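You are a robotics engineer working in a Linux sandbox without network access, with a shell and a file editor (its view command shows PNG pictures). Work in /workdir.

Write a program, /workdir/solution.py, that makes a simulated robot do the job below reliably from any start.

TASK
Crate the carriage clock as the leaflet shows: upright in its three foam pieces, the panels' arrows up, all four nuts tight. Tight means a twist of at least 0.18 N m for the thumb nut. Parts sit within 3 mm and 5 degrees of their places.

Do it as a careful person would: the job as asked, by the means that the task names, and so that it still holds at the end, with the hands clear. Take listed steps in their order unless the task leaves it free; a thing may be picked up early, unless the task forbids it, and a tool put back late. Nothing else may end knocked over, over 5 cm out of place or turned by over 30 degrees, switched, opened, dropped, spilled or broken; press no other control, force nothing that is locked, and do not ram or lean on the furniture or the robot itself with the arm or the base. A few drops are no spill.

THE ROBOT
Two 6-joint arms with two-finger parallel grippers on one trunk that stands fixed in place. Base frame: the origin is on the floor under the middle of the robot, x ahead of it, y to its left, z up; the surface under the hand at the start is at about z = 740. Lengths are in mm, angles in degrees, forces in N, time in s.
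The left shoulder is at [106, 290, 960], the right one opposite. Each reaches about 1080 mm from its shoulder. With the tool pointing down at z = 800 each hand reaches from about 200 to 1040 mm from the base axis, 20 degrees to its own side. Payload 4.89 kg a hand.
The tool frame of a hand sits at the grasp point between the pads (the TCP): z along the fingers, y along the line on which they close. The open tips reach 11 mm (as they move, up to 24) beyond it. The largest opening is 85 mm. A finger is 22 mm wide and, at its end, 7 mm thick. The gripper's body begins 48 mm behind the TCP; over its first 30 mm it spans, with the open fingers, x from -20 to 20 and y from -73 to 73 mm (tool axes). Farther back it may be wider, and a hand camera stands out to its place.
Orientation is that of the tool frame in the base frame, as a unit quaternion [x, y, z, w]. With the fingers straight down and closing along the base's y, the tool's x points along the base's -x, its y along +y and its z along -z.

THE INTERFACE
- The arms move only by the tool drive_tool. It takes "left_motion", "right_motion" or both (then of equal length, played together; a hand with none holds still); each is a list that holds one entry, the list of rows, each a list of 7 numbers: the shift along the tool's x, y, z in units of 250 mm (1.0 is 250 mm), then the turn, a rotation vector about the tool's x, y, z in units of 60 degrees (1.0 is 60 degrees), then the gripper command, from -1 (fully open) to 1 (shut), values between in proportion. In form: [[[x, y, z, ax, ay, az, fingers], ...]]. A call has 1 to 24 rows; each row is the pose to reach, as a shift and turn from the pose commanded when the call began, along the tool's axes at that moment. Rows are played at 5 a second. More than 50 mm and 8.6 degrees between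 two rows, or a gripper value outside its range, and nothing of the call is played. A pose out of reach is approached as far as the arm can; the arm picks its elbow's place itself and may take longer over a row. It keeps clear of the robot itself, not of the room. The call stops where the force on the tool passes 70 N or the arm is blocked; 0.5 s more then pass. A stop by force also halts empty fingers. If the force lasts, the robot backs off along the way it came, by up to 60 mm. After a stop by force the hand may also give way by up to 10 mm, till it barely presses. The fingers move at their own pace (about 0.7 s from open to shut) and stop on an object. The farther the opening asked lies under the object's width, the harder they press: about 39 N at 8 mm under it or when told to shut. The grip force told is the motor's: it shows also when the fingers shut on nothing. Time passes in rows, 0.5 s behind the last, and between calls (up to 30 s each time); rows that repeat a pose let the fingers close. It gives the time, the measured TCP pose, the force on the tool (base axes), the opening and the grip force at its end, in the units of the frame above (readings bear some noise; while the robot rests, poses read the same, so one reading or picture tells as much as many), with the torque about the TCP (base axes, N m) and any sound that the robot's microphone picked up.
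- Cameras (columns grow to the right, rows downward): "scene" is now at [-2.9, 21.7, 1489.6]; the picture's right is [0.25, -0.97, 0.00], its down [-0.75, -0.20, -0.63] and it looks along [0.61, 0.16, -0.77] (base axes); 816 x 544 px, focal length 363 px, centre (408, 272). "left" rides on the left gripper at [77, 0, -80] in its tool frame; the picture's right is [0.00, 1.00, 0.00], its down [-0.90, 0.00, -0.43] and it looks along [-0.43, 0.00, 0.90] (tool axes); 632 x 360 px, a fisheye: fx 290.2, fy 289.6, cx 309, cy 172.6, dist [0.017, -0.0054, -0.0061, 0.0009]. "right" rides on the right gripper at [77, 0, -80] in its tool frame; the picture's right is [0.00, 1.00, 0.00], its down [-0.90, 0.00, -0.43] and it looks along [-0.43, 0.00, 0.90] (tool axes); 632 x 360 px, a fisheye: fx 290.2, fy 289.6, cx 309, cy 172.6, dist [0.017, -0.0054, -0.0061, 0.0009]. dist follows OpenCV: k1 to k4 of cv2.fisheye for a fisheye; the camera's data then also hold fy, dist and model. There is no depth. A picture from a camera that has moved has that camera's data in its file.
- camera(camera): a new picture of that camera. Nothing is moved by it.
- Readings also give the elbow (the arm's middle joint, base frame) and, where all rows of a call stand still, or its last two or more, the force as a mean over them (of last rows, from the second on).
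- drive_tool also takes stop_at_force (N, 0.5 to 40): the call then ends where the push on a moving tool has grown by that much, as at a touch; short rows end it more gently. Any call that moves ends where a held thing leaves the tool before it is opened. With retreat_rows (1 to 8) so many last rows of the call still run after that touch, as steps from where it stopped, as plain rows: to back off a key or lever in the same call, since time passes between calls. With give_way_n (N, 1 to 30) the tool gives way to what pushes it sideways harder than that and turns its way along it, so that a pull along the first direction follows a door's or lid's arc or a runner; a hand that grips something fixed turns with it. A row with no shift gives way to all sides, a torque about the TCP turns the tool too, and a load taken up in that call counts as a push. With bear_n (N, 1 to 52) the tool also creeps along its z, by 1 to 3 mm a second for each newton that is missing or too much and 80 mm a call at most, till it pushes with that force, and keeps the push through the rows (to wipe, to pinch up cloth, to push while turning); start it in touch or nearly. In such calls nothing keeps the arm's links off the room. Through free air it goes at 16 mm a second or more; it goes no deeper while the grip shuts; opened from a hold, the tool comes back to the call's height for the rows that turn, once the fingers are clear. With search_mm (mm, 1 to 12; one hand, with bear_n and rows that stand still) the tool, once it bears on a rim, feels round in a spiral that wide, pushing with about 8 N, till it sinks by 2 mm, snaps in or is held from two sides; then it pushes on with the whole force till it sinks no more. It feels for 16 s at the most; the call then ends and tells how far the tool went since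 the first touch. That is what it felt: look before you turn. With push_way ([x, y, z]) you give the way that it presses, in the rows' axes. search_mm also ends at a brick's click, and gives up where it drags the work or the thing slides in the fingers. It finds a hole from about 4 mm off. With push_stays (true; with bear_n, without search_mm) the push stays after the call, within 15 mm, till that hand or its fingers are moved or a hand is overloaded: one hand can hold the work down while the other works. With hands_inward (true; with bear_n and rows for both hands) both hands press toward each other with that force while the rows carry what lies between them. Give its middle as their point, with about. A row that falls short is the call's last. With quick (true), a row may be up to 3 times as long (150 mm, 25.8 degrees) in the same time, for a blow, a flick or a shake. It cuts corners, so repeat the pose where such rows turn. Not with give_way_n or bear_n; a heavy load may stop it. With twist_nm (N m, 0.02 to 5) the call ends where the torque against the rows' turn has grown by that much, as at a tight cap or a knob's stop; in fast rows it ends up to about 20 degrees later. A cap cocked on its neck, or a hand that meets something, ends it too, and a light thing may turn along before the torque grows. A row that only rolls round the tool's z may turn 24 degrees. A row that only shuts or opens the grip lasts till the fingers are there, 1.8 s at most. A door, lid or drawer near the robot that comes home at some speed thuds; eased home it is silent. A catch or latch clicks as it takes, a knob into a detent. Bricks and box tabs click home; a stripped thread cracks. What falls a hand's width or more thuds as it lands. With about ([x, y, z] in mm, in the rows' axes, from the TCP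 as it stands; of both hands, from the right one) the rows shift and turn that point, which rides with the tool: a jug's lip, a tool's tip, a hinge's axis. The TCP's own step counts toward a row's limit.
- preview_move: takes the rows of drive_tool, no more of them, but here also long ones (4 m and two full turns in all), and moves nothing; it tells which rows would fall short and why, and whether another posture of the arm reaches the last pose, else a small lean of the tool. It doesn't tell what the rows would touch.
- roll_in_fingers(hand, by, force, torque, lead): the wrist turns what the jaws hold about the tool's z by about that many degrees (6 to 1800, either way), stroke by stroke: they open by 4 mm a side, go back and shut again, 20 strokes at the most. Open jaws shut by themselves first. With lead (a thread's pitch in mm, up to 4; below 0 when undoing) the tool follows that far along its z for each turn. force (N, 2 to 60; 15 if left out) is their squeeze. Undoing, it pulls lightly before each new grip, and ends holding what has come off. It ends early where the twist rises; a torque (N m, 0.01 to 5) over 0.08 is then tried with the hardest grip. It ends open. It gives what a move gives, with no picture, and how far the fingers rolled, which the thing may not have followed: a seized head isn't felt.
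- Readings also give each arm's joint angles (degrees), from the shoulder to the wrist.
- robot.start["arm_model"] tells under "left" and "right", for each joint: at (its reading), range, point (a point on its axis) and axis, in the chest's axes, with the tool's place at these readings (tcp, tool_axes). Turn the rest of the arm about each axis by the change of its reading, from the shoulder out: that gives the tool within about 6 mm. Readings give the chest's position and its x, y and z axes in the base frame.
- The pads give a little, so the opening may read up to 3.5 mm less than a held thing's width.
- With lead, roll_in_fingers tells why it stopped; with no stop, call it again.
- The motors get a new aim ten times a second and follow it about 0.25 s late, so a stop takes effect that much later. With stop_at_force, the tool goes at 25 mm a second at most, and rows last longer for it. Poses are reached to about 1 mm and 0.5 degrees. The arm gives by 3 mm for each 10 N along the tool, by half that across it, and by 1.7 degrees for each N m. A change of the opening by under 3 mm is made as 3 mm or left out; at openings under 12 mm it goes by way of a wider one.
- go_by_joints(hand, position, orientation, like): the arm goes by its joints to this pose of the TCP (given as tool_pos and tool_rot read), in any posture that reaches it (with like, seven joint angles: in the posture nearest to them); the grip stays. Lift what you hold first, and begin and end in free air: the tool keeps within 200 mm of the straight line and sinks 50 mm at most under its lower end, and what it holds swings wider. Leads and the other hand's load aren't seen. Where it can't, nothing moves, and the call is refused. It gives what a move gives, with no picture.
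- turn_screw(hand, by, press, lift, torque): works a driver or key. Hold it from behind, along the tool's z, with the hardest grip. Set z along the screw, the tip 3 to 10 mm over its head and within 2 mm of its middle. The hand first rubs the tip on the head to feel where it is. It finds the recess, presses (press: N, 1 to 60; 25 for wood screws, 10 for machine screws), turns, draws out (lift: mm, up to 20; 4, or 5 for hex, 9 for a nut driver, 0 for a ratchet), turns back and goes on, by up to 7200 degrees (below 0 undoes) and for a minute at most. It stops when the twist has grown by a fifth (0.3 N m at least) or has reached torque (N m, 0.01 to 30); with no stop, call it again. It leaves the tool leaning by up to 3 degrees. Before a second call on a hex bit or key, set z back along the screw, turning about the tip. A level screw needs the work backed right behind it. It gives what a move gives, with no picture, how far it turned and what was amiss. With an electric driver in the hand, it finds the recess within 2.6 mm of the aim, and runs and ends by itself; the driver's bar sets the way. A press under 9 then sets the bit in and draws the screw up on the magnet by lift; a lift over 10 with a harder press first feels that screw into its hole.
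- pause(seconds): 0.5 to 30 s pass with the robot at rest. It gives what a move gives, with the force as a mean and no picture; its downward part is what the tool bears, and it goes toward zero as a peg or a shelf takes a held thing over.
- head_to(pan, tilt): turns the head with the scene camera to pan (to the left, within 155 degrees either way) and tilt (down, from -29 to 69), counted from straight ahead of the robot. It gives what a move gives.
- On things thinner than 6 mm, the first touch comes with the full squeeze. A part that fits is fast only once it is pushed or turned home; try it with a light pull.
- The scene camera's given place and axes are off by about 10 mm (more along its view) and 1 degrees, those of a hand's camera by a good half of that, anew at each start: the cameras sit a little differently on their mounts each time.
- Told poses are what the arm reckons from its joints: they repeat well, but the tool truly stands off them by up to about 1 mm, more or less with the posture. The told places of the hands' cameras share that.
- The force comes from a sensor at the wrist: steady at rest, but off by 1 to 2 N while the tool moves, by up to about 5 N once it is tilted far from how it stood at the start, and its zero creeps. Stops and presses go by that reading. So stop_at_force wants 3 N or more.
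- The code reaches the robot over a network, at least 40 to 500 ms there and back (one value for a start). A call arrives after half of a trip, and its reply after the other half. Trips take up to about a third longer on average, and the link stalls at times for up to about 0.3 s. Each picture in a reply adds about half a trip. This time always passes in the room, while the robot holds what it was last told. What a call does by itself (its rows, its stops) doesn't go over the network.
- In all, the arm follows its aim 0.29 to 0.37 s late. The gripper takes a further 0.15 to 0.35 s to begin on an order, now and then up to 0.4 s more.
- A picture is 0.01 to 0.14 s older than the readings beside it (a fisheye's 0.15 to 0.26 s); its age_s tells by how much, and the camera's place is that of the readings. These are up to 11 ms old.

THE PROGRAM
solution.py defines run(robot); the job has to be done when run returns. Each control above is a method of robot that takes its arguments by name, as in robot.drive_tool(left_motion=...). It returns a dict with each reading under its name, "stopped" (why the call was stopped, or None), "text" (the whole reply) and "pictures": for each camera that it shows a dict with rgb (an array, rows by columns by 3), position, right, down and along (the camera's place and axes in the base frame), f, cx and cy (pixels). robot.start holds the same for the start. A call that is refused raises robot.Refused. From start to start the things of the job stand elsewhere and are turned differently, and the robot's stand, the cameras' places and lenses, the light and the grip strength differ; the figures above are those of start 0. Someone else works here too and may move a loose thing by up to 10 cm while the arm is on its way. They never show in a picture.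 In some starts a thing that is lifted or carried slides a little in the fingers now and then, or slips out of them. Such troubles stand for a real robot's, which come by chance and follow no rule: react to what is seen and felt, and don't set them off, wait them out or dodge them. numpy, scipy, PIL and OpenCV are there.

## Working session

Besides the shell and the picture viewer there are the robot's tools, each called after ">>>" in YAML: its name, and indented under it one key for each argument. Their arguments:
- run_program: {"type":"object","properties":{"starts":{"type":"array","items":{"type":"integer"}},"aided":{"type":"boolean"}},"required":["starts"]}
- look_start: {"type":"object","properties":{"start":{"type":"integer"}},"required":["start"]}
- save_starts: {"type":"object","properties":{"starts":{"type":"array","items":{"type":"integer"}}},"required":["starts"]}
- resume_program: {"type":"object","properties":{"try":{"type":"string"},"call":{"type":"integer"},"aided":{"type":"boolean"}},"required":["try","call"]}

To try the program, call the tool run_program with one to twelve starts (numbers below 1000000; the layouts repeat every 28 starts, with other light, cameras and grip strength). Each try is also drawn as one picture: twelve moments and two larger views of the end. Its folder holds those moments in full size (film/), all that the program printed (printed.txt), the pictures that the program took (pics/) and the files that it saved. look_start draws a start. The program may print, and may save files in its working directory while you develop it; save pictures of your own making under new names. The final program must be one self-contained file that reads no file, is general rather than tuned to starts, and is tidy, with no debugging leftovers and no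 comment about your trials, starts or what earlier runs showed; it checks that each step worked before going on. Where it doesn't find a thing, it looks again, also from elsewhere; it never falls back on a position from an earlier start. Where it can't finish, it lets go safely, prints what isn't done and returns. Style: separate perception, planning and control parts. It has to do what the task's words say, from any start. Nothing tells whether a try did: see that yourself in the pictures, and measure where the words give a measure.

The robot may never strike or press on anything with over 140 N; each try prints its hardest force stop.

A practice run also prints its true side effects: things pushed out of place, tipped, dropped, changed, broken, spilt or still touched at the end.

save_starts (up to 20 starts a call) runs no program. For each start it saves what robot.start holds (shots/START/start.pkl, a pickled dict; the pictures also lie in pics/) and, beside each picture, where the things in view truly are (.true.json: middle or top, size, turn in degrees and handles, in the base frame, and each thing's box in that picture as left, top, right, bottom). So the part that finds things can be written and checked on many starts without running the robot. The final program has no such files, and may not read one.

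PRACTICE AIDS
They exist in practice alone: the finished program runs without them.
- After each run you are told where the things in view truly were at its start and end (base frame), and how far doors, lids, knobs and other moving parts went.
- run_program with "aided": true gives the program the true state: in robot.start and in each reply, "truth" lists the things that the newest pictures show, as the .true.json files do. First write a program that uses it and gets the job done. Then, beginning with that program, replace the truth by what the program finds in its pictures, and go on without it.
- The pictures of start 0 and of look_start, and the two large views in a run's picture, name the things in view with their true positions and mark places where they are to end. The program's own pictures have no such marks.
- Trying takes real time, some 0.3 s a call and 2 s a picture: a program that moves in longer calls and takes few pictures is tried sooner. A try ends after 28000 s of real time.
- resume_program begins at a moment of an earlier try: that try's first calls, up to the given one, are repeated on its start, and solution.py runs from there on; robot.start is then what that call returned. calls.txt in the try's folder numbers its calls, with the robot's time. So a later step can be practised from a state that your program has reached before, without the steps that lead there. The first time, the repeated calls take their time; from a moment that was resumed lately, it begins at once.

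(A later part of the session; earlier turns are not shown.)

```bash
cd /workdir; cat src/g_grasps.py src/h_planner.py
```

```text
from f_reach import *


# ======================================================================
# Planning: the leaflet's steps, and the ways to hold each part
# ======================================================================

@dataclass(eq=False)
class Slot:
    """A part's place in the base's frame, whose y points away from the robot."""
    kind: str
    T: np.ndarray
    ledges: tuple                 # the heights over its seat at which the part may meet a rim, from the top down
    play: tuple = (3.0, 5.0)      # how far off and turned it may sit, so that the next parts still fit
    bias: tuple = (0.0, 0.0)      # where to aim within its play
    push: float = 4.0             # the force that slides it in
    release: float = 0.0          # the height at which it is let go, where the fingers can't follow it

    @property
    def entry(self):
        return self.ledges[0]

    @property
    def over_rods(self):
        """The height over its seat at which the part is level with the rods' ends."""
        return ROD_TOP_Z - self.T[2, 3] - SHAPES[self.kind].bounds[0, 2]

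    @property
    def asides(self):
        """Shifts at which a part that sticks may find its way; those away from the foam come first."""
        outward = math.degrees(math.atan2(self.T[1, 3], self.T[0, 3]))
        rings = ((1.5, (0, 60, -60, 120, -120, 180)), (2.8, (30, -30, 90, -90, 150, -150)))
        return [rot_z(outward + angle) @ (radius, 0, 0) for radius, angles in rings for angle in angles]


def leaflet():
    """The places in the leaflet's order; of like ones, those far from the robot come first."""
    corners = [(k, *ROD_XY[k]) for k in (3, 2, 0, 1)]
    sides = [(0, ROD_OFFSET, 0), (-ROD_OFFSET, 0, 90), (ROD_OFFSET, 0, 90), (0, -ROD_OFFSET, 0)]
    return [Slot("cradle", flat_pose(0, 0, DECK_Z), (10,), (1.2, 0.9)),
            Slot("clock", flat_pose(0, 0, 38), (22,)),
            Slot("collar", flat_pose(0, 0, 60), (53, 45), (1.4, 1.0), release=7),
            *[Slot("post", flat_pose(x, y, 81, 90 * k), (146, 88, 34, 8), bias=0.4 * np.sign((x, y)), push=9)
              for k, x, y in corners],
            *[Slot("panel", flat_pose(x, y, DECK_Z, yaw), (110, 88, 34), (2.5, 2.5), push=6) for x, y, yaw in sides],
            Slot("pad", flat_pose(0, 0, 114), (22,), release=2),
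            Slot("top", flat_pose(0, 0, 136), (36,)),
            *[Slot("bar", flat_pose(0, y, 142), (30,)) for y in (ROD_OFFSET, -ROD_OFFSET)],
            *[Slot("nut", flat_pose(x, y, 154), (18,)) for _, x, y in corners]]


def panel_by_corner(end, outward, aside, height, tilt, swing=0.0):
    """A panel's pose in its slot's frame, given by one lower corner: the other one is raised by the tilt."""
    corner = pose((end * SHAPES["panel"].bounds[1, 0], 0, 0))
    return corner @ pose((end * outward, aside, height), rot_z(swing) @ rot_y(end * tilt)) @ inv(corner)


@dataclass
class Hold:
    """How a kind of part is taken. Foam is held from inside its holes, so that it keeps its shape."""
    width: float          # the opening while it is held
    openings: tuple       # on the way in and out
    top: float            # the height of the face that the fingers reach over
    depths: tuple         # and how far they do
    turns: tuple          # directions of the closing axis
    leans: tuple = (0, 15, 30)
    slides: tuple = (0,)  # along the part, from its middle
    shallow: tuple = (0,)  # of a leaning hand: toward its own side of the part
    soft: bool = False
    lift: float = 4.0     # a pull that lifts it, and nothing that it may hang on


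QUARTERS, HALVES, ANY_TURN = (0, 90, 180, 270), (0, 180), tuple(range(0, 360, 15))
HOLDS = {
    "cradle": Hold(41, (15,), 34, (17,), QUARTERS, soft=True, lift=5.5),
    "collar": Hold(41, (20,), 54, (13,), QUARTERS, soft=True, lift=5.5),
    "pad": Hold(77, (58,), 20, (10,), (90, 270), (0, 15), soft=True, lift=5.5),
    "clock": Hold(48, (68, 58), 67, (30, 45), QUARTERS, (0, 15, 30, 45), shallow=(0, 10), lift=7.0),
    "post": Hold(30, (48, 38), 55, (19, 35, 50, 66), QUARTERS, (0, 10, 20, 30, 40, 50, 60, 75, 90),
                 shallow=(0, 7, 15)),
    "panel": Hold(6, (22, 14), 109, (19,), HALVES, (0, 10, 20, 30), (0, -20, 20)),
    "top": Hold(18, (36,), 20, (12.5,), HALVES, lift=5.0),
    "bar": Hold(24, (42, 32), 12, (10,), HALVES, slides=(0, -25, 25)),
    "nut": Hold(27, (44, 35), NUT_HEIGHT, (13.5, 10), ANY_TURN, (0, 15, 30, 45), shallow=(0, 4)),
}


def symmetries(kind):
    """The turns that leave a part looking the same."""
    if kind == "post":
        return [pose(), END_OVER_END]
    turns = {"clock": (0,), "top": (0,), "cradle": QUARTERS, "collar": QUARTERS, "nut": ANY_TURN[::2]}
    return [pose(rot=rot_z(turn)) for turn in turns.get(kind, HALVES)]


def resting_poses(kind):
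    """How a part can be left on the bench, each with a cost: upright, or on its side on the way to that."""
    shape = SHAPES[kind]
    turns = [(0, pose())] + [(0, END_OVER_END)] * (kind == "post")
    if kind in ("post", "clock", "nut"):
        turns += [(14, pose(rot=rot_y(90) @ rot_z(roll))) for roll in (ANY_TURN if kind == "nut" else QUARTERS)]
    turns = [(cost, T @ pose(-shape.centre)) for cost, T in turns]
    return [(cost, shifted(T, -UP * apply(T, shape.hull)[:, 2].min())) for cost, T in turns]


@dataclass(eq=False)
class Grasp:
    """The tool's pose in a part's frame."""
    T: np.ndarray
    lean: float
    cost: float
    plain: bool       # over the part's middle and at the least depth, as fits into the crate


@lru_cache(maxsize=None)
def grasps(kind):
    """The hand may lean about its closing axis, so the pads always lie flat on the part."""
    hold, part, found = HOLDS[kind], Body(kind, pose()), []
    leans = sorted({sign * lean for lean in hold.leans for sign in (1, -1)})
    for lean, depth, slide, shallow in itertools.product(leans, hold.depths, hold.slides, hold.shallow):
        if shallow and abs(lean) < 30:
            continue
        pad_z = hold.top - depth + 10 * math.cos(math.radians(lean)) + 11 * abs(math.sin(math.radians(lean)))
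        pads = tool_pose((slide + shallow * np.sign(lean), 0, pad_z), 0, (0, lean, 0))
        cost = abs(slide) / 15 + shallow / 6 + (lean / 35) ** 2 * (depth == hold.depths[0])
        for turn in hold.turns:
            T = flat_pose(0, 0, 0, turn) @ backed(pads, tip_reach(hold.width) - 10)
            if clearance(hand_shape(hold.openings[-1]), T, [part]) > (-2 if hold.soft else 2.5):
                found.append(Grasp(T, lean, cost, depth == hold.depths[0] and not shallow))
    if kind == "post":
        found += [replace(grasp, T=END_OVER_END @ grasp.T) for grasp in found]
    return found
from g_grasps import *


# ======================================================================
# Planning: which hand takes which part, and along what route
# ======================================================================

HOVERS = (95.0, 42.0)       # how far behind a grasp the hand stops to look
HEADROOM = 15.0
MOST_LEAN = 62.0


class Skyline:
    """The height of the bodies over the bench, a little widened."""

    def __init__(self, bodies, widen=20):
        self.heights = np.full((130, 200), TABLE_Z)
        for body in bodies:
            corners, covered = body.corners, np.zeros(self.heights.shape, np.uint8)
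            cv2.fillConvexPoly(covered, cv2.convexHull(np.int32(self._cells(corners)[::-1]).T.copy()), 1)
            self.heights = np.maximum(self.heights, covered * corners[:, 2].max())
        self.heights = ndimage.maximum_filter(self.heights, 2 * (widen // 10) + 1)

    def _cells(self, points):
        return tuple(np.clip(np.rint(points[..., k] / 10).astype(int) + first, 0, size - 1)
                     for k, first, size in ((0, 0, 130), (1, 100, 200)))

    def rise(self, points, floor=TABLE_Z):
        """By how much points have to rise to be over everything."""
        return float((np.maximum(self.heights[self._cells(points)], floor) - points[..., 2]).max())


@dataclass(eq=False)
class Plan:
    """One hand takes a part and puts it into its slot, or, with no slot, upright on the bench."""
    side: str
    part: Body
    grasp: Grasp
    goal: np.ndarray = None     # the part's pose at the end, in the frame of the slot or the base frame
    slot: Slot = None
    opening_in: int = 0
    opening_out: int = 0

    @property
    def pick(self):
        return self.part.world @ self.grasp.T


def at_height(tool, z):
    return shifted(tool, UP * (z - tool[2, 3]))


def at_most(tool, x):
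    return shifted(tool, (min(0.0, x - tool[0, 3]), 0, 0))


def righted(tool, share):
    """A tool pose with only a share of its lean."""
    return tool_pose(tool[:3, 3], heading_of(tool), share * lean_of(tool))


def strain(tool):
    """How awkward a tool pose is: best is straight down, with the camera on the robot's side."""
    lean = math.degrees(math.acos(np.clip(-tool[2, 2], -1, 1)))
    return math.inf if lean > MOST_LEAN else (lean / 25) ** 2 + (heading_of(tool) / 90) ** 2


def cheapest(options, judge, limit=math.inf):
    """Of (cost, option) pairs, the one whose cost is least once the judge has added to it."""
    best, chosen = limit, None
    for cost, option in sorted(options, key=lambda pair: pair[0]):
        if cost >= best:
            break
        total = cost + judge(option)
        if total < best:
            best, chosen = total, option
    return best, chosen


class Planner:
    """Chooses grasps and routes for the scene as it is known."""

    def __init__(self, scene, chains):
        self.scene, self.chains = scene, chains
        self.failed_picks = []
        self._stations = {}

    @property
    def front(self):
        """Behind this x stand leaflets and other tall things: a hand goes there only straight ahead."""
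        return self.scene.base.T[0, 3] if self.scene.base else 550.0

    def within_reach(self, side, tool):
        """A tool pose, drawn toward the arm's own side of the bench until the arm reaches it."""
        chain = self.chains[side]
        way = unit((chain.home - tool[:3, 3]) * (1, 1, 0))
        for distance in range(0, 500, 20):
            if chain.solve(shifted(tool, way * distance)) is not None:
                return shifted(tool, way * distance)
        return None

    @staticmethod
    def clear_height(skyline, tools, load, floor=TABLE_Z):
        """The height of the TCP at which the hand and its load pass over everything in some poses."""
        points = hand_shape(60).points[::5]
        if load:
            points = np.vstack([points, apply(load.T, load.shape.points[::4]), apply(load.T, load.shape.hull)])
        return skyline.rise(place_all(np.array([at_height(tool, 0) for tool in tools]), points), floor) + HEADROOM

    def lifted(self, side, tool, load, skyline):
        """The pose over a tool pose from which the hand can come forward; None if it is out of reach."""
        way = leg(tool, at_most(tool, self.front), 0, 20)
        for floor in (TABLE_Z + 110, TABLE_Z):
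            over = at_height(tool, max(tool[2, 3], self.clear_height(skyline, way, load, floor)))
            if self.chains[side].solve(over) is not None:
                return over
        return None

    def route(self, side, start, goal, load):
        """Waypoints from one tool pose to another: up, forward, across, back and down."""
        chain, skyline = self.chains[side], Skyline(self.scene.bodies)
        if np.linalg.norm((goal - start)[:2, 3]) < 12 and gap(start, goal)[1] < 6:
            return [at_height(goal if goal[2, 3] < start[2, 3] else start, max(start[2, 3], goal[2, 3])), goal]
        first, last = (self.lifted(side, tool, load, skyline) for tool in (start, goal))
        first, last = start if first is None else first, goal if last is None else last
        routes = []
        for inset, share in itertools.product(range(0, 200, 40), (1, 0.5, 0)):
            a, b = (at_most(righted(tool, share), self.front - inset) for tool in (first, last))
            across = leg(a, b, chain.turn_between(a, b), 20)
            if share < 1:
                across += leg(first, a, 0, 20) + leg(b, last, 0, 20)
            z = self.clear_height(skyline, across, load, TABLE_Z + 110)
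            a, b = at_height(a, max(z, a[2, 3])), at_height(b, max(z, b[2, 3]))
            rise, sink = (at_height(tool, over[2, 3]) if share < 1 or tool[0, 3] <= self.front - inset else tool
                          for tool, over in ((first, a), (last, b)))
            points = [start]
            for point in (rise, a, b, sink, goal):
                if max(gap(points[-1], point)) > 0.5:
                    points.append(point)
            routes.append((chain.misses(points), points[1:] or [goal]))
            if not routes[-1][0]:
                break
        return min(routes, key=lambda route: route[0])[1]

    def station(self, side, part, grasp, tools):
        """What it costs to have the hand at a grasp and on the way there, and the opening to have."""
        key = side, part, np.round(tools[0], 2).tobytes()
        if key not in self._stations:
            others, load = self.scene.without(part), Body(part.kind, inv(grasp.T), True)
            cost, opening = self.cramp(tools, HOLDS[part.kind], others)
            if math.isfinite(cost):
                cost += self.stretch(side, tools, load, others)
            if math.isfinite(cost):
                cost += self.snag(tools[0], HOLDS[part.kind], others)
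            self._stations[key] = cost, opening
        return self._stations[key]

    @staticmethod
    def cramp(tools, hold, others):
        """The cost of too little room for the open hand, and the opening at which it is least."""
        best = (math.inf, 0)
        for opening in hold.openings:
            hand = hand_shape(opening)
            room = clearance(hand, tools[0], others, 6.0 if hold.soft else min(6.0, (opening - hold.width) / 2))
            if room > -2 and apply(tools[0], hand.hull)[:, 2].min() > TABLE_Z + 0.5:
                room = min(clearance(hand, tool, others, room) for tool in tools[1:])
                best = min(best, (0.1 * (6 - room) ** 2 + 8 * max(0.0, 1 - room), opening), key=lambda b: b[0])
            if room >= 4:
                break
        return best

    @staticmethod
    def snag(tool, hold, others):
        """The cost of what the shut fingers may catch on, at a grasp and straight over it."""
        room = 3.0
        for height in (0, 12, 28, 50, 80):
            room = clearance(hand_shape(hold.width), shifted(tool, UP * height), others, room)
            if room < -0.5:
                return math.inf
        return (3 - room) ** 2

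    def burden(self, part):
        """The cost of what lies on a part."""
        room = min(clearance(part.shape, shifted(part.world, UP * height), self.scene.without(part), -1.0)
                   for height in (10, 25, 50))
        return 3 * (-1 - room)

    def stretch(self, side, tools, load, others):
        """Infinite where the arm can't get to a grasp and away with the load; else the cost of clutter there."""
        chain = self.chains[side]
        joints = chain.solve(tools[0])
        if joints is None or chain.solve(tools[-2]) is None or self.lifted(side, tools[0], load, Skyline(others)) is None:
            return math.inf
        wrist = chain.wrist_points(joints)
        if Skyline(others, 50).rise(wrist) > -WRIST_RADIUS:
            return math.inf
        clutter = self.scene.clutter[np.linalg.norm(self.scene.clutter - tools[0][:3, 3], axis=1) < 400]
        near_hand = box_distance(apply(inv(tools[0]), clutter), hand_shape(40).solids) < 12
        near_wrist = cKDTree(wrist).query(clutter)[0] < WRIST_RADIUS + 10
        return min((near_hand | near_wrist).sum() / 25, 6.0)

    def judge_pick(self, plan):
        tools = [backed(plan.pick, distance) for distance in (0, 15, 28, *HOVERS[::-1])]
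        cost, plan.opening_in = self.station(plan.side, plan.part, plan.grasp, tools + [shifted(tools[-1], UP * 45)])
        alike = [np.abs(tools[0] - pick)[:3] < (0.3, 0.3, 0.3, 10) for pick in self.failed_picks]
        return cost + 6 * sum(test.all() for test in alike)

    def judge_place(self, plan):
        frame = shifted(self.scene.base.T @ plan.slot.T, UP * plan.slot.release) if plan.slot else pose()
        place = frame @ plan.goal @ plan.grasp.T
        tools = [shifted(place, UP * height) for height in (0, 15, 40, 60)]
        cost, plan.opening_out = self.station(plan.side, plan.part, plan.grasp, tools)
        return cost

    def awkward(self, side, tool):
        return strain(tool) + self.chains[side].stretch(tool)

    def picks(self, parts, busy):
        """Every way to take one of some parts in which the hand doesn't lean too far, with a first cost."""
        self._stations = {}
        burdens = {part: self.burden(part) for part in parts}
        for side, part in itertools.product(self.chains, parts):
            for grasp in grasps(part.kind):
                cost = grasp.cost + self.awkward(side, part.world @ grasp.T) + 0.7 * (side != busy)
                cost += burdens[part] - min(burdens.values())
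                if math.isfinite(cost):
                    yield cost, Plan(side, part, grasp)

    def straight_in(self, parts, slot, busy):
        """The best way to take one of some parts and put it into a slot, and its cost."""
        options, target = [], self.scene.base.T @ slot.T
        for cost, plan in self.picks(parts, busy):
            if abs(plan.grasp.lean) <= (0 if slot.kind == "nut" else 30) and plan.grasp.plain:
                for turn in symmetries(slot.kind):
                    more = abs(plan.grasp.lean) / 4 + 1.5 * self.awkward(plan.side, target @ turn @ plan.grasp.T)
                    options.append((cost + more, replace(plan, goal=turn, slot=slot)))

        def judge(plan):
            cost = self.judge_pick(plan)
            return cost + self.judge_place(plan) if math.isfinite(cost) else cost

        return cheapest(options, judge)

    def free_spots(self, part, count=14):
        """Places for a part on the bench, with room round them and in easy reach of both arms, with their costs."""
        radius = np.linalg.norm(part.shape.bounds[1, :2])
        spots = self.scene.bare_spots(radius + 18)
        room = np.min([box_distance(apply(inv(body.world), spots), body.shape.bounds[None])
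                       for body in self.scene.without(part)], 0) - radius
        costs = np.linalg.norm((spots[:, :2] - (540, 0)) / (150, 250), axis=1) + 100 / np.clip(room, 1, 70)
        costs[(room < 10) | (spots[:, 0] > self.front + 40)] = np.inf
        chosen = []
        for k in np.argsort(costs)[:np.isfinite(costs).sum()]:
            if len(chosen) < count and all(np.linalg.norm(spots[k] - spots[j]) > 35 for j in chosen):
                chosen.append(k)
        return [(costs[k], spots[k]) for k in chosen]

    def put_down(self, plan, spots):
        """The best place to stand a part that is taken as planned, and its cost."""
        options = []
        for extra, rest in resting_poses(plan.part.kind):
            if math.isfinite(strain(rest @ plan.grasp.T)):
                for (cost, spot), yaw in itertools.product(spots, range(0, 360, 30)):
                    goal = flat_pose(*spot, yaw) @ rest
                    cost += extra + self.awkward(plan.side, goal @ plan.grasp.T)
                    options.append((cost, replace(plan, goal=goal, slot=None)))

        def judge(option):
            others = self.scene.without(plan.part)
            return self.judge_place(option) if clearance(plan.part.shape, option.goal, others) > 10 else math.inf

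        return cheapest(options, judge)

    def by_way_of_bench(self, parts, busy):
        """The best way to stand one of some parts on the bench, to be taken anew, and its cost."""
        whole, spots = {}, {part: self.free_spots(part) for part in parts}
        parts = [part for part in parts if spots[part]]

        def least_to_come(plan):
            return (plan.grasp.lean / 25) ** 2 + spots[plan.part][0][0]

        def judge(plan):
            cost = self.judge_pick(plan)
            if math.isfinite(cost):
                more, whole[plan] = self.put_down(plan, spots[plan.part])
                cost += more - least_to_come(plan)
            return cost

        cost, plan = cheapest([(cost + least_to_come(plan), plan) for cost, plan in self.picks(parts, busy)], judge)
        return cost, whole.get(plan)

    def next_move(self, parts, slot, busy):
        """A plan that brings one of some parts into a slot, or nearer to it; None if there is none."""
        cost, plan = self.straight_in([part for part in parts if abs(part.world[2, 2]) > 0.96], slot, busy)
        if cost > 20 and slot.kind != "panel":
            other_cost, other = self.by_way_of_bench(parts, busy)
            if other_cost + 10 < cost:
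                cost, plan = other_cost, other
        self.cost = cost  # dev
        return plan

    def by_the_edge(self, post, busy):
        """The best way to take hold of a post beside the panels in its grooves; None if there is none."""
        options = []
        for (cost, plan), aside in itertools.product(self.picks([post], busy), (-17, 17)):
            if plan.grasp.plain and abs(plan.grasp.lean) <= 30:
                T = shifted(plan.grasp.T, aside * np.cross(plan.grasp.T[:3, 1], UP))
                options.append((cost, replace(plan, grasp=replace(plan.grasp, T=T))))
        return cheapest(options, self.judge_pick)[1]

    def in_the_way(self):
        """The loose parts that lie in or on the base."""
        inside = Body("room", self.scene.base.T, shape=Shape([block(166, 166, DECK_Z - 4, ROD_TOP_Z)]))
        return [part for part in self.scene.bodies if part.kind in HOLDS and not part.sits_on
                and clearance(part.shape, part.T, [inside]) < 3]
```

```bash
cd /workdir; cat src/i_control.py src/b_shapes.py
```

```text
from h_planner import *


# ======================================================================
# Control: the arms
# ======================================================================

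ROWS_PER_CALL = 20
FELL_SHORT, LOAD_LEFT = "the arm fell short", "held thing left"


class Link:
    """The robot's calls, and its newest readings."""

    def __init__(self, robot):
        self.robot = robot
        self.readings = dict(robot.start)

    def call(self, name, **arguments):
        reply = getattr(self.robot, name)(**arguments)
        self.readings.update(reply)
        return reply

    def drive(self, paths, **options):
        """Play a list of tool poses for one arm or each of both; tells why it stopped early, if it did."""
        count = max(map(len, paths.values()))
        for part in np.array_split(np.arange(count), -(-count // ROWS_PER_CALL)):
            pieces = {arm: [path[min(k, len(path) - 1)] for k in part] for arm, path in paths.items()}
            motions = {f"{arm.side}_motion": [arm.rows(piece)] for arm, piece in pieces.items()}
            slight = {arm: gap(arm.commanded, piece[-1])[0] < 25 for arm, piece in pieces.items()}
            stopped = self.call("drive_tool", **motions, **options)["stopped"]
            if "bear_n" in options:
                return stopped
            for arm, piece in pieces.items():
                short = gap(arm.tool, piece[-1])
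                arm.aim = piece[-1] if slight[arm] and not stopped and max(short) < 3.5 else None
                stopped = stopped or (FELL_SHORT if max(short) > 9 else None)
            if stopped:
                return stopped
        return None


class Arm:
    """One arm with its gripper and camera."""

    def __init__(self, link, side):
        self.link, self.side = link, side
        start = link.readings
        self.chain = Chain(start["arm_model"][side], pose(start["chest position"], np.transpose(start["chest axes"])))
        self.posture = list(self.reading("joint angles"))
        self.mount = Mount()
        self.grip = -1.0
        self.load = None
        self.aim = None

    def reading(self, name):
        return self.link.readings[f"{self.side}_{name}"]

    @property
    def tool(self):
        return pose(self.reading("tool_pos"), Rotation.from_quat(self.reading("tool_rot")).as_matrix())

    @property
    def commanded(self):
        """The pose from which rows count: after a short move its aim, which the tool follows only roughly."""
        return self.tool if self.aim is None else self.aim

    @property
    def opening(self):
        return float(self.reading("grip_width"))

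    def rows(self, path):
        """Rows for drive_tool; a step that is too long for one row is cut short, and made up by the next."""
        rows, last = [], self.commanded
        for goal in path:
            distance, angle = gap(last, goal)
            last = blend(last, goal, 1 / max(1.0, distance / 49.5, angle / 8.5))
            step = inv(self.commanded) @ last
            rows.append([*map(float, step[:3, 3] / 250), *map(float, rotvec_of(step) / 60), self.grip])
        return rows

    def legs(self, waypoints, step=44.0):
        return [leg(start, goal, self.chain.turn_between(start, goal), step)
                for start, goal in zip([self.tool, *waypoints], waypoints)]

    def move(self, *waypoints, step=44.0, **options):
        """Move along straight legs, as many of them in a call as fit."""
        legs = self.legs(waypoints, step)
        while legs:
            path = legs.pop(0)
            while legs and len(path) + len(legs[0]) <= ROWS_PER_CALL:
                path += legs.pop(0)
            stopped = self.link.drive({self: path}, **options)
            if stopped:
                return stopped
        return None

    def touch(self, *stretches, force=4.0):
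        """Move along stretches (goal, mm a row) until the last goal or a touch."""
        path = [self.commanded]
        for goal, step in stretches:
            start, (distance, angle) = path[-1], gap(path[-1], goal)
            count = max(1, math.ceil(distance / step), math.ceil(angle / 6))
            path += [blend(start, goal, k / count) for k in range(1, count + 1)]
        return self.link.drive({self: path[1:]}, stop_at_force=force)

    def peck(self, goals, force, step, slack):
        """Go down to some poses in turn, each from just over the last touch; tells which is the first it gets near."""
        level = self.tool[2, 3]
        for k, goal in enumerate(goals):
            self.touch((at_height(goal, level + 2.5), 2), (goal, step), force=force)
            if self.tool[2, 3] > goal[2, 3] + slack and (not k or self.tool[2, 3] > level + 1):
                self.touch((goal, step), force=force)      # a rub can pass for a touch where the way turns
            level = min(level, self.tool[2, 3])
            note("  peck", self.tool[2, 3] - goal[2, 3])  # dev
            if level < goal[2, 3] + slack:
                return k
        return None

    def unwind(self):
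        """Go by the joints to the middle of the arm's reach, into the posture of the start."""
        self.aim = None
        with contextlib.suppress(self.link.robot.Refused):
            self.link.call("go_by_joints", hand=self.side, position=(self.chain.home + UP * 80).tolist(),
                           orientation=Rotation.from_matrix(DOWN).as_quat().tolist(), like=self.posture)

    def rise(self, height, step=20.0):
        return self.move(shifted(self.tool, UP * height), step=step)

    def feel_in(self, width, force=8.0):
        """Bear down on a rim and feel round for the hole."""
        self.aim = None
        self.link.drive({self: [self.tool] * 2}, bear_n=force, search_mm=width, push_way=(-self.tool[2, :3]).tolist())

    def ask_opening(self, opening):
        """Set the opening that the fingers take with the next move."""
        self.grip = float(np.clip(1 - 2 * opening / 85.0, -1, 1))

    def set_opening(self, opening):
        self.ask_opening(opening)
        if self.link.drive({self: [self.commanded] * 2}):
            self.link.drive({self: [self.commanded] * 2})

    def roll(self, angle, pitch, torque):
        self.aim = None
        reply = self.link.call("roll_in_fingers", hand=self.side, by=angle, lead=pitch, torque=torque)
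        self.ask_opening(self.opening)
        return reply

    def look(self):
        picture = self.link.call("camera", camera=self.side)["pictures"][self.side]
        return View(picture, self.mount, self.tool, self.opening)
from a_geometry import *


# ======================================================================
# Shapes of the parts and of the hand
# ======================================================================

class Shape:
    """A rigid shape made of blocks (x0, x1, y0, y1, z0, z1), less some cut-outs.

    It holds boxes that hide things, solids for clearance tests, and points along its
    edges for matching with pictures. Rings (x, y, z, radius, facing) are circular edges
    of a face that looks up (1) or down (-1), a hole's with a negative radius;
    rods (x, y, z0, z1, radius) are upright cylinders, seen by their outline.
    Points lie a step apart, but no edge has fewer than least.
    """

    def __init__(self, blocks=(), cuts=(), rings=(), rods=(), extras=(), step=3.0, least=2):
        self.boxes = np.zeros((0, 2, 3))
        self.ridges = []          # straight convex edges: both ends and the normal of one face
        self._rows = []
        if len(blocks):
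            self._add_blocks(np.reshape(blocks, (-1, 3, 2)), np.reshape(cuts, (-1, 3, 2)), step, least)
        for x, y, z, radius, facing in rings:
            for a in np.linspace(0, 2 * np.pi, int(max(12, 7 * radius / step)), endpoint=False):
                c, s = math.cos(a), math.sin(a)
                wall = (c, s, 0) if radius > 0 else facing * UP
                self._add_point((x + radius * c, y + radius * s, z), (-s, c, 0), facing * UP, wall, (99, 99), 0)
        for x, y, z0, z1, radius in rods:
            for z, side in itertools.product(np.arange(z0 + 1, z1, step), (-radius, radius)):
                self._add_point((x, y, z), UP, 0 * UP, 0 * UP, (99, 99), side)
        rows = np.array(self._rows)
        self.points, self.tangents = rows[:, 0:3], rows[:, 3:6]
        self.normals = rows[:, 6:12].reshape(-1, 2, 3)
        self.face_widths, self.bulge = rows[:, 12:14], rows[:, 14]
        self.samples = np.random.default_rng(0).permutation(np.flatnonzero(self.bulge == 0))
        self.solids = np.concatenate([self.boxes, np.reshape(extras, (-1, 3, 2)).transpose(0, 2, 1)])
        self.screens = self.boxes if len(blocks) else self.solids
        self.bounds = np.array([self.solids[:, 0].min(0), self.solids[:, 1].max(0)])
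        self.corners = grid_points(*self.bounds.T)
        self.hull = np.concatenate([grid_points(*box.T) for box in self.solids])
        self.centre = self.bounds.mean(0)
        self.radius = float(np.linalg.norm(self.bounds[1] - self.centre))
        inner = (self.points - 2.5 * self.normals.sum(1))[self.samples]
        self.inner = inner[box_distance(inner, self.solids) < 0]

    def _add_point(self, point, tangent, normal_a, normal_b, widths, bulge):
        self._rows.append([*point, *tangent, *normal_a, *normal_b, *widths, bulge])

    def _add_blocks(self, blocks, cuts, step, least):
        planes = [np.unique(np.concatenate([blocks[:, k].ravel(), cuts[:, k].ravel()])) for k in range(3)]
        middles = np.stack(np.meshgrid(*[(p[1:] + p[:-1]) / 2 for p in planes], indexing="ij"), -1)

        def covered(boxes):
            inside = (middles[..., None, :] > boxes[:, :, 0]) & (middles[..., None, :] < boxes[:, :, 1])
            return inside.all(-1).any(-1)

        full = covered(blocks) & ~covered(cuts)
        self.boxes = self._merge_cells(full.copy(), planes)
        for axis in range(3):
            order = [axis, (axis + 1) % 3, (axis + 2) % 3]
            self._add_edges(np.pad(full, 1).transpose(order), [planes[k] for k in order], np.eye(3)[order], step, least)

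    @staticmethod
    def _merge_cells(left, planes):
        boxes = []
        while left.any():
            lo = np.argwhere(left)[0]
            hi = lo + 1
            for axis in range(3):
                while hi[axis] < left.shape[axis]:
                    wider = hi + np.eye(3, dtype=int)[axis]
                    if not left[tuple(map(slice, lo, wider))].all():
                        break
                    hi = wider
            left[tuple(map(slice, lo, hi))] = False
            boxes.append([[planes[k][end[k]] for k in range(3)] for end in (lo, hi)])
        return np.array(boxes, float)

    def _add_edges(self, full, planes, axes, step, least):
        """Edges along axes[0] lie where one or three of the four cells round a grid line are solid."""
        for j, k in itertools.product(range(len(planes[1])), range(len(planes[2]))):
            around = full[1:-1, j:j + 2, k:k + 2]
            start = 0
            for pattern, run in itertools.groupby(map(tuple, around.reshape(-1, 4))):
                first, start = start, start + len(list(run))
                if sum(pattern) not in (1, 3):
                    continue
                convex = sum(pattern) == 1
                a, b = divmod(pattern.index(convex), 2)
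                sign = -1 if convex else 1
                normals = sign * (2 * a - 1) * axes[1], sign * (2 * b - 1) * axes[2]
                cells = full[first + 1]
                widths = (self._face_width(cells[j] != cells[j + 1], planes[2], k, b),
                          self._face_width(cells[:, k] != cells[:, k + 1], planes[1], j, a))
                lo, hi = planes[0][first], planes[0][start]
                if convex:
                    self.ridges.append([np.array([t, planes[1][j], planes[2][k]]) @ axes for t in (lo, hi)] + [normals[0]])
                count = int(max(least, round((hi - lo) / step)))
                for t in np.linspace(lo, hi, 2 * count + 1)[1::2]:
                    point = np.array([t, planes[1][j], planes[2][k]]) @ axes
                    self._add_point(point, axes[0], *normals, widths, 0)

    @staticmethod
    def _face_width(is_face, plane, index, upward):
        end = index
        while is_face[end + upward]:
            end += 1 if upward else -1
        return abs(plane[end] - plane[index])


def block(length, width, z0, z1, x=0.0, y=0.0):
    return (x - length / 2, x + length / 2, y - width / 2, y + width / 2, z0, z1)


TABLE_Z = 740.0
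CORNERS = [(-1, -1), (1, -1), (1, 1), (-1, 1)]
ROD_OFFSET = 68.0
ROD_XY = [(ROD_OFFSET * a, ROD_OFFSET * b) for a, b in CORNERS]
DECK_Z = 26.0
ROD_TOP_Z = 172.0
NUT_HEIGHT = 16.0


def foam(height, cuts):
    notches = [block(23, 23, 0, height, 63 * a, 63 * b) for a, b in CORNERS]
    return Shape([block(126, 126, 0, height)], notches + cuts)


# Each part has its origin in the middle of its underside (a post: in its middle).
SHAPES = {
    "base": Shape([block(170, 170, 16, DECK_Z)]
                  + [block(40, 40, 0, 16, 64 * a, 64 * b) for a, b in CORNERS]
                  + [block(104, 10, DECK_Z, 34, y=79 * a) for a in (-1, 1)]
                  + [block(10, 104, DECK_Z, 34, x=79 * a) for a in (-1, 1)],
                  rings=[(x, y, ROD_TOP_Z, -2.8, 1) for x, y in ROD_XY],
                  rods=[(x, y, DECK_Z + 10, ROD_TOP_Z - 3, 2.8) for x, y in ROD_XY],
                  extras=[block(6, 6, DECK_Z, ROD_TOP_Z, x, y) for x, y in ROD_XY]),
    "cradle": foam(34, [block(51, 51, 12, 34)]),
    "collar": foam(54, [block(51, 51, 0, 54)]),
    "pad": foam(20, [block(30, 36, 0, 20, x=30 * a) for a in (-1, 1)]),
    "clock": Shape([block(47, 47, 0.9, 6), block(44.6, 44.6, 6, 62.5), block(47, 47, 62.5, 66.8)],
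                   extras=[block(44, 44, 0, 1), block(30, 6, 66.8, 75)]),
    "post": Shape([block(30, 30, -55, 55)],
                  [block(8, 8, -55, 55), block(12, 8, -55, 55, x=15), block(8, 12, -55, 55, y=15)]),
    "panel": Shape([block(116, 6, 0, 109)]),
    "top": Shape([block(170, 170, 0, 6), block(90, 18, 6, 20)], rings=[(x, y, 6, -4.2, 1) for x, y in ROD_XY]),
    "bar": Shape([block(170, 24, 0, 12)], rings=[(ROD_OFFSET * a, 0, 12, -4.2, 1) for a in (-1, 1)]),
    "nut": Shape(rings=[(0, 0, NUT_HEIGHT, 13.6, 1), (0, 0, NUT_HEIGHT, -3.0, 1), (0, 0, 5, 13.6, -1),
                        (0, 0, 0, 8.5, -1), (0, 0, 0, -3.0, -1)],
                 rods=[(0, 0, 6, NUT_HEIGHT, 13.6), (0, 0, 0, 4, 8.5)],
                 extras=[block(*size, 5, NUT_HEIGHT) for size in ((26, 7), (23, 13), (13, 23), (7, 26))]
                 + [block(12, 12, 0, 5)], step=2.5),
    "pegboard": Shape([block(110, 110, 0, 8)], extras=[block(6, 6, 8, 26, 34 * a, 34 * b) for a, b in CORNERS]),
    "rack": Shape([block(150, 150, 0, 6)]),
}
# A held panel is seen edge on, so that only its short edges tell where it is.
HELD_SHAPES = {"panel": Shape([block(116, 6, 0, 109)], least=14)}
END_OVER_END = pose(rot=rot_z(90) @ rot_x(180))     # leaves a post looking the same


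def tip_reach(opening):
    """How far the finger tips reach beyond the TCP; they swing on a four-bar linkage."""
    return -32.6 + math.sqrt(57.15 ** 2 - (min(opening, 86) / 2 - 5.2) ** 2)


def both_fingers(blocks):
    return blocks + [(x0, x1, -y1, -y0, z0, z1) for x0, x1, y0, y1, z0, z1 in blocks]


@lru_cache(maxsize=None)
def hand_shape(opening):
    """Fingers, links, body and camera in the tool frame, for an opening in whole mm."""
    half, tip = opening / 2, tip_reach(opening)
    links = [(-11, 11, half, half + 7.5, tip - 42, tip),
             (-11, 11, half, half + 14, tip - 44, tip - 9),
             (-14, 14, half, half + 31, tip - 62, tip - 44),
             (-19, 19, min(half + 2, 20), (half + 104) / 2, -70, tip - 58),
             (-19, 19, 0, 73, -105, -66)]
    body = [block(40, 50, -105, -48), block(76, 44, -190, -100), block(44, 76, -190, -100),
            block(62, 62, -190, -100), (-56, -30, -16, 16, -125, -87),
            (30, 64, -6, 6, -134, -108), (62, 100, -15, 15, -125, -88)]
    return Shape(both_fingers(links) + body, step=5.0)


def pad_shape(opening):
    """The two grey finger pads as the hand's own camera sees them."""
    half, tip = opening / 2, tip_reach(opening)
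    return Shape(both_fingers([(-10.8, 10.8, half + 0.1, half + 6.9, tip - 38.2, tip - 3.4)]), step=1.5)


@dataclass(eq=False)
class Body:
    """A shape at a pose T: in the base frame, in the frame of the body it sits on, or in a hand's tool frame."""
    kind: str
    T: np.ndarray
    on_hand: bool = False
    shape: Shape = None
    sits_on: object = None
    seat: np.ndarray = None       # where it belongs on that body
    support: float = 0.0
    only_in: object = None

    def __post_init__(self):
        self.shape = self.shape or SHAPES[self.kind]

    @property
    def world(self):
        return self.sits_on.T @ self.T if self.sits_on else self.T

    def pose_in(self, view):
        return view.tool @ self.T if self.on_hand else self.world

    @property
    def centre(self):
        return apply(self.world, self.shape.centre)

    @property
    def corners(self):
        return apply(self.world, self.shape.corners)


def clearance(shape, T, bodies, enough=12.0):
    """The least gap between a shape at a pose and some bodies, negative where they overlap."""
    least = enough
    for body in bodies:
        if np.linalg.norm(apply(T, shape.centre) - body.centre) > shape.radius + body.shape.radius + enough:
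            continue
        between = inv(body.world) @ T
        for a, b, D in ((shape, body.shape, between), (body.shape, shape, inv(between))):
            points = apply(D, a.points)
            points = points[within(points, b.bounds, max(least, 0.0))]
            if len(points):
                least = min(least, float(box_distance(points, b.solids).min()))
    return least
```

```bash
cd /workdir; cat dev/mk dev/trace.py dev/sets.py dev/tall.py dev/ed.py; ls runs | awk -F_ '{print $1}' | sort | uniq -c; ls dev
```

```text
#!/bin/bash
# mk [STOP] [RESUME state file] [extra.py]: traced dev build
cd /workdir; echo "STOP=${1:-99}; RESUME='${2}'" > /tmp/cfg.py; dev/py dev/build.py /tmp/cfg.py dev/trace.py $3
import pickle, time, traceback, builtins
np.set_printoptions(suppress=True,precision=2,linewidth=170)
LOG=open('log.txt','w'); T0=time.time(); JOB=[None]; NC=[0]; NV=[0]; PENDING=[]
def note(*a): builtins.print(*[round(float(x),2) if isinstance(x,(float,np.floating)) else x for x in a],file=LOG,flush=True)
def snapshot(job):
    s=job.scene
    return dict(bodies=[(b.kind,b.T,bool(b.sits_on)) for b in s.bodies],clutter=s.clutter,bare=s.bare,mounts={h:(a.mount.T,a.mount.tint) for h,a in job.arms.items()},
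        grips={h:a.grip for h,a in job.arms.items()},arm=job.arm and job.arm.side,to_do=len(job.to_do),surveys=job.surveys,call=NC[0],start=job.start0)
def flush_views():
    job=JOB[0]
    for name,pic,v,load in PENDING:
        pickle.dump(dict(pic=pic,tool=v.tool,w=v.opening,mount=(v.mount.T,v.mount.tint),bodies=[(b.kind,b.world,False) for b in job.scene.bodies]+([(load.kind,load.T,True)] if load else [])),open(name,'wb'))
    PENDING.clear()
_call=Link.call; CMD={}; GOAL={}; _print=builtins.print; NP=[0]
def print(*a):
    note('PRINT',*a); NP[0]+=1
    if NP[0]<3 or str(a[0]).startswith(('Not done','The clock','Stopped','Trace')): _print(*a)
def L(x): return '['+' '.join('%.1f'%v for v in x)+']'
def call(self,name,**kw):
    flush_views()
    for h,a in JOB[0].arms.items(): CMD.setdefault(h,a.tool)
    r=_call(self,name,**kw); NC[0]+=1
    if name!='camera':
        h='left' if 'left_motion' in kw or kw.get('hand')=='left' else 'right'; err=''
        for g,a in JOB[0].arms.items():
            if g+'_motion' in kw and not r['stopped'] and 'bear_n' not in kw:
                row=np.array(kw[g+'_motion'][0][-1]); CMD[g]=CMD[g]@pose(row[:3]*250,spin(row[3:6]*60))
                if g==h and g in GOAL: err='e%s c%s a%.1f'%(L((a.tool-GOAL[g])[:3,3]),L((a.tool-CMD[g])[:3,3]),gap(a.tool,GOAL[g])[1])
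            elif g==h: CMD[g]=a.tool
        opts=' '.join('%s=%s'%(k.replace('stop_at_force','saf'),v) for k,v in kw.items() if 'motion' not in k and k not in('hand','push_way'))
        extra={k:v for k,v in r.items() if not k.startswith(('left','right','chest','head','stopped','stops so')) and k not in('t','text','pictures','truth')}
        stop=(r['stopped'] or '').replace('the force on the tool changed by as much as was asked','TOUCH').replace('stopped in row ','r').split('; the commanded')[0]
        note('   #%d'%NC[0],name[:5],h[0],opts,len(kw.get(h+'_motion',[[]])[0]),'t',r['t'],L(r[h+'_tool_pos']),'F'+L(r[h+'_force']),'w',r[h+'_grip_width'],r[h+'_finger_force'],stop[:150],extra or '',err,'M',r[h+'_ft_torque'])
    self.last=r
    return r
Link.call=call
_rows=Arm.rows
def rows(self,path): GOAL[self.side]=path[-1]; return _rows(self,path)
Arm.rows=rows
_look=Arm.look
def look(self):
    v=_look(self); NV[0]+=1; note('  view',NV[0],self.side[0])
    PENDING.append(('v%03d.pkl'%NV[0],self.link.last['pictures'][self.side],v,self.load)); return v
Arm.look=look
def wrap_method(cls,name,before=None,after=None):
    f=getattr(cls,name)
    def g(self,*a,**k):
        if before: before(self,*a,**k)
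        try: r=f(self,*a,**k)
        except Setback as e:
            if name in('fetch','insert','check','stand_on_bench'): note('SETBACK',name,e)
            raise
        if after: after(self,r,*a,**k)
        return r
    setattr(cls,name,g)
def on_pack(job,slot):
    n=19-len(job.to_do); note('=====',n,slot.kind,'call',NC[0],'t',job.link.readings['t'],'real %.0f'%(time.time()-T0)); pickle.dump(snapshot(job),open('state_%02d.pkl'%n,'wb'))
def on_fetch(job,p):
    note('== plan',p.part.kind,p.side,'slot' if p.slot else 'bench %s'%p.goal[:3,3],np.int_(p.part.centre),'tilt %.0f'%tilt_of(p.part.world),'lean',p.grasp.lean,'heading %.0f'%heading_of(p.pick),'open',p.opening_in,p.opening_out,'cost',getattr(job.planner,'cost',0))
def on_found(sc,r,*a,**k):
    note('FOUND lacking',{k:sc.lacking(k) for k in LOOKS if sc.lacking(k)},'low',[(b.kind,round(b.worth,2),tuple(np.int_(b.centre).tolist())) for b in sc.bodies if getattr(b,'worth',1)<SURE and not b.sits_on])
wrap_method(Job,'pack',on_pack); wrap_method(Job,'fetch',on_fetch)
for n in ('insert','check','stand_on_bench'): wrap_method(Job,n)
wrap_method(Scene,'begin',None,on_found); wrap_method(Scene,'search',None,on_found)
_init=Job.__init__
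def init(self,robot):
    JOB[0]=self
    if RESUME:
        st=pickle.load(open(RESUME,'rb')); 
        for k in ('arm_model','chest position','chest axes'): robot.start.setdefault(k,st['start'][k])
    _init(self,robot); self.start0={k:v for k,v in robot.start.items() if k in('arm_model','chest position','chest axes')}
    if RESUME:
        s=self.scene; s.bodies=[Body(k,T) for k,T,_ in st['bodies']]; s.clutter,s.bare=st['clutter'],st['bare']
        for b,(_,_,on) in zip(s.bodies,st['bodies']): b.sits_on=s.base if on else None
        for b,sl in zip(s.packed(),leaflet()): b.seat=sl.T; assert b.kind==sl.kind
        for h,a in self.arms.items(): a.mount.T,a.mount.tint=st['mounts'][h]; a.grip=st['grips'][h]
        self.arm=self.arms.get(st['arm']); self.to_do=self.to_do[-st['to_do']:]; self.surveys=st['surveys']; NC[0]=st['call']
        s.begin=lambda views:None; survey=self.survey
        def skip(): self.survey=survey
        self.survey=skip
Job.__init__=init
_pack=Job.pack
def pack(self,slot):
    if 19-len(self.to_do)>=STOP: raise Unfinished('dev stop')
    return _pack(self,slot)
Job.pack=pack
_run=run
def run(robot):
    try: _run(robot)
    except Exception:
        note(traceback.format_exc()); print(traceback.format_exc()[-600:])
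    flush_views(); note('END t',JOB[0].link.readings['t'],'real %.0f'%(time.time()-T0)); pickle.dump(snapshot(JOB[0]),open('state_end.pkl','wb'))
"""survey sets from traced runs"""
from show import *
import d_finding, e_scene
from e_scene import *
e_scene.note=lambda *a:None
def hands_of(d): return {int(l.split()[1]):{'l':'left','r':'right'}[l.split()[2]] for l in open(f'/workdir/runs/{d}/log.txt') if l.startswith('  view')}
def state(d,n='00'): return pickle.load(open(f'/workdir/runs/{d}/state_{n}.pkl','rb'))
def views_of(d,a,b,st=None):
    M={h:Mount() for h in ('left','right')}
    if st:
        for h,(T,t) in st['mounts'].items(): M[h].T,M[h].tint=T,t
    hands=hands_of(d); V=[]
    for n in range(a,b+1):
        D=pickle.load(open(f'/workdir/runs/{d}/v{n:03d}.pkl','rb')); v=View(D['pic'],M[hands[n]],D['tool'],D['w']); v.name=n; v.hand=hands[n]; V.append(v)
    return V
RUNS=sorted(d.split('/')[-1] for d in glob.glob('/workdir/runs/0[12]*') if glob.glob(d+'/state_00.pkl'))
"""tall.py part [names]: Scene.begin on every stored survey, against the truth; phantom merits"""
from sets import *
from tfind import compare
names=sys.argv[2:] or (RUNS+[str(s) for s in sorted(SURVEYS) if '005' not in SURVEYS[s]])[int(sys.argv[1])::2]
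for d in names:
    t0=time.time()
    if '_' in d: V=views_of(d,1,24); s=int(d.split('start')[1])
    else: s=int(d); V=[v for v in load(SURVEYS[s]+'/log.pkl')[0] if v.name[0]=='s']
    sc=Scene(); keep=[]; fi=Finder.__init__
    def init(self,views): fi(self,views); keep.append(self)
    Finder.__init__=init; sc.begin([[v for v in V if v.hand==h] for h in ('left','right')]); Finder.__init__=fi; t1=time.time()-t0
    tl=truth_list(s); out=[]
    for k,l in LOOKS.items():
        f=[b for b in sc.bodies if b.kind==k]; o=['%.2f%s'%(b.worth,compare(b,tl)) for b in f if b.worth<SURE or compare(b,tl)]
        if o or len(f)<l.count: out.append('%s[%s]%s'%(k,' '.join(o),'' if len(f)==l.count else ' !!MISSING %d'%(l.count-len(f))))
    ph=[]
    for k in ('post','panel','bar'):
        f=keep[0].find(k,1,sc.bodies,0.4,anyhow=k!='post')
        if f: ph.append('%s %.2f %s'%(k,f[0].worth,np.int_(f[0].centre)))
    print(d[-2:],'%.0fs'%t1,*out,'| phantoms',*ph,flush=True)
import re
def sub(f,a,b,n=1):
    s=open(f).read(); assert s.count(a)>=1,(f,a); open(f,'w').write(s.replace(a,b) if n==0 else s.replace(a,b,n))
def between(f,a,b,new):
    s=open(f).read(); i=s.index(a); j=s.index(b,i) if b else len(s); open(f,'w').write(s[:i]+new+s[j:])
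D,E,G,H,I,J=['/workdir/src/'+n for n in ('d_finding.py','e_scene.py','g_grasps.py','h_planner.py','i_control.py','j_job.py')]
      1 003
      2 004
     12 005
     12 010
     12 011
     12 019
      1 020
     12 021
      5 022
build.py
collect.py
dv.py
ed.py
ex.py
exp1.py
exp2.py
head.py
lg
meas.py
mk
mont.py
near.py
posts.py
py
scenes
sets.py
show.py
tall.py
tappr.py
tclock.py
tfind.py
tgroove.py
tload.py
tmiss.py
touches.py
tplan.py
trace.py
trank.py
tscene.py
vfind.py
vs.py
x_probe.py
```

```bash
cd /workdir; cat /tmp/a0.txt /tmp/a1.txt; grep -H PRINT runs/019_*/log.txt runs/022_*/log.txt | sed 's/runs\///; s/\/log.txt//' | uniq -c | cut -c1-150; grep -H "held thing left" runs/019_*/log.txt runs/022_*/log.txt | sed 's/runs\///; s/\/log.txt//' | cut -c1-170
```

```text
56 48s panel[0.65 !!BAD(5mm,y1,t5@[ 505 -238  800])] nut[] !!MISSING 1 | phantoms
58 49s | phantoms post 0.45 [ 449 -342  757] panel 0.57 [549 962 771]
60 48s panel[0.63 !!BAD(7mm,y0,t3@[ 567 -237  800])] | phantoms post 0.42 [ 451 -221  766] panel 0.45 [583 220 767]
63 47s clock[0.57] | phantoms post 0.42 [ 513 -349  762] panel 0.51 [589 938 790]
57 44s | phantoms post 0.42 [ 486 -292  758] panel 0.61 [592 110 755] bar 0.48 [572 -89 777]
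59 52s panel[0.70 !!BAD(3mm,y0,t3@[ 554 -246  800])] | phantoms post 0.47 [ 561 -229  749]
61 53s | phantoms post 0.61 [ 499 -194  743] panel 0.67 [474 -26 743] bar 0.42 [586  -8 758]
64 42s | phantoms panel 0.49 [528 944 782]
      1 019_start56:PRINT cradle: the fingers did not get to the cradle
      2 019_start56:PRINT panel: the panel lies otherwise than planned
      1 019_start56:PRINT The clock is crated.
      1 019_start57:PRINT pad: the fingers did not get to the pad
      1 019_start57:PRINT bar: the bar left the fingers
      1 019_start57:PRINT The clock is crated.
      1 019_start58:PRINT clock: the clock lies otherwise than planned
      1 019_start58:PRINT clock: the clock is not where it was
      1 019_start58:PRINT panel: the panel did not go in
      1 019_start58:PRINT panel: something is in the panel's way
      8 019_start58:PRINT panel: the panel did not go in
      1 019_start58:PRINT Stopped: the panel could not be put in.
      1 019_start58:PRINT Not done: panel, pad, top, bar, bar, nut, nut, nut, nut
      4 019_start59:PRINT panel: the panel did not go in
      1 019_start59:PRINT panel: the panel is not where it was
      1 019_start59:PRINT panel: no way was found to take the panel
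      4 019_start59:PRINT panel: the panel did not go in
      1 019_start59:PRINT Stopped: the panel could not be put in.
      1 019_start59:PRINT Not done: panel, panel, panel, pad, top, bar, bar, nut, nut, nut, nut
      2 019_start60:PRINT panel: the panel lies otherwise than planned
      1 019_start60:PRINT The clock is crated.
      1 019_start61:PRINT The clock is crated.
      8 019_start63:PRINT panel: the panel did not go in
      2 019_start63:PRINT panel: the panel lies otherwise than planned
      1 019_start63:PRINT Stopped: the panel could not be put in.
      1 019_start63:PRINT Not done: panel, panel, pad, top, bar, bar, nut, nut, nut, nut
      5 019_start64:PRINT panel: the panel did not go in
      1 019_start64:PRINT panel: the panel lies otherwise than planned
      3 019_start64:PRINT panel: the panel did not go in
      1 019_start64:PRINT panel: the panel lies otherwise than planned
      1 019_start64:PRINT Stopped: the panel could not be put in.
      1 019_start64:PRINT Not done: panel, panel, pad, top, bar, bar, nut, nut, nut, nut
      1 019_start65:PRINT bar: the fingers did not get to the bar
      1 019_start65:PRINT The clock is crated.
     10 019_start66:PRINT panel: the panel did not go in
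      1 019_start66:PRINT Stopped: the panel could not be put in.
      1 019_start66:PRINT Not done: panel, pad, top, bar, bar, nut, nut, nut, nut
      1 019_start69:PRINT cradle: the fingers did not close on the cradle
      1 019_start69:PRINT The clock is crated.
      1 019_start70:PRINT cradle: the fingers did not get to the cradle
      1 019_start70:PRINT The clock is crated.
      1 022_start74:PRINT The clock is crated.
     10 022_start79:PRINT post: no way was found to take the post
      1 022_start79:PRINT Stopped: the post could not be put in.
      1 022_start79:PRINT Not done: post, panel, panel, panel, panel, pad, top, bar, bar, nut, nut, nut, nut
      1 022_start82:PRINT The clock is crated.
      1 022_start83:PRINT bar: the bar left the fingers
      1 022_start83:PRINT The clock is crated.
      1 022_start86:PRINT The clock is crated.
019_start57:   #373 drive r saf=4.0 7 t 978.3 [579.3 -89.5 847.3] F[0.1 0.4 -0.4] w 0.0 31.3 r4 (right hand): the held thing left the tool   M [-0.03, 0.01, 0.0]
022_start83:   #318 drive l saf=4.0 7 t 740.8 [537.6 7.2 884.3] F[0.1 0.6 0.2] w 0.0 16.5 r5 (left hand): the held thing left the tool {'heard': 'thud'}  M [-0.11, 0.04, 
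```

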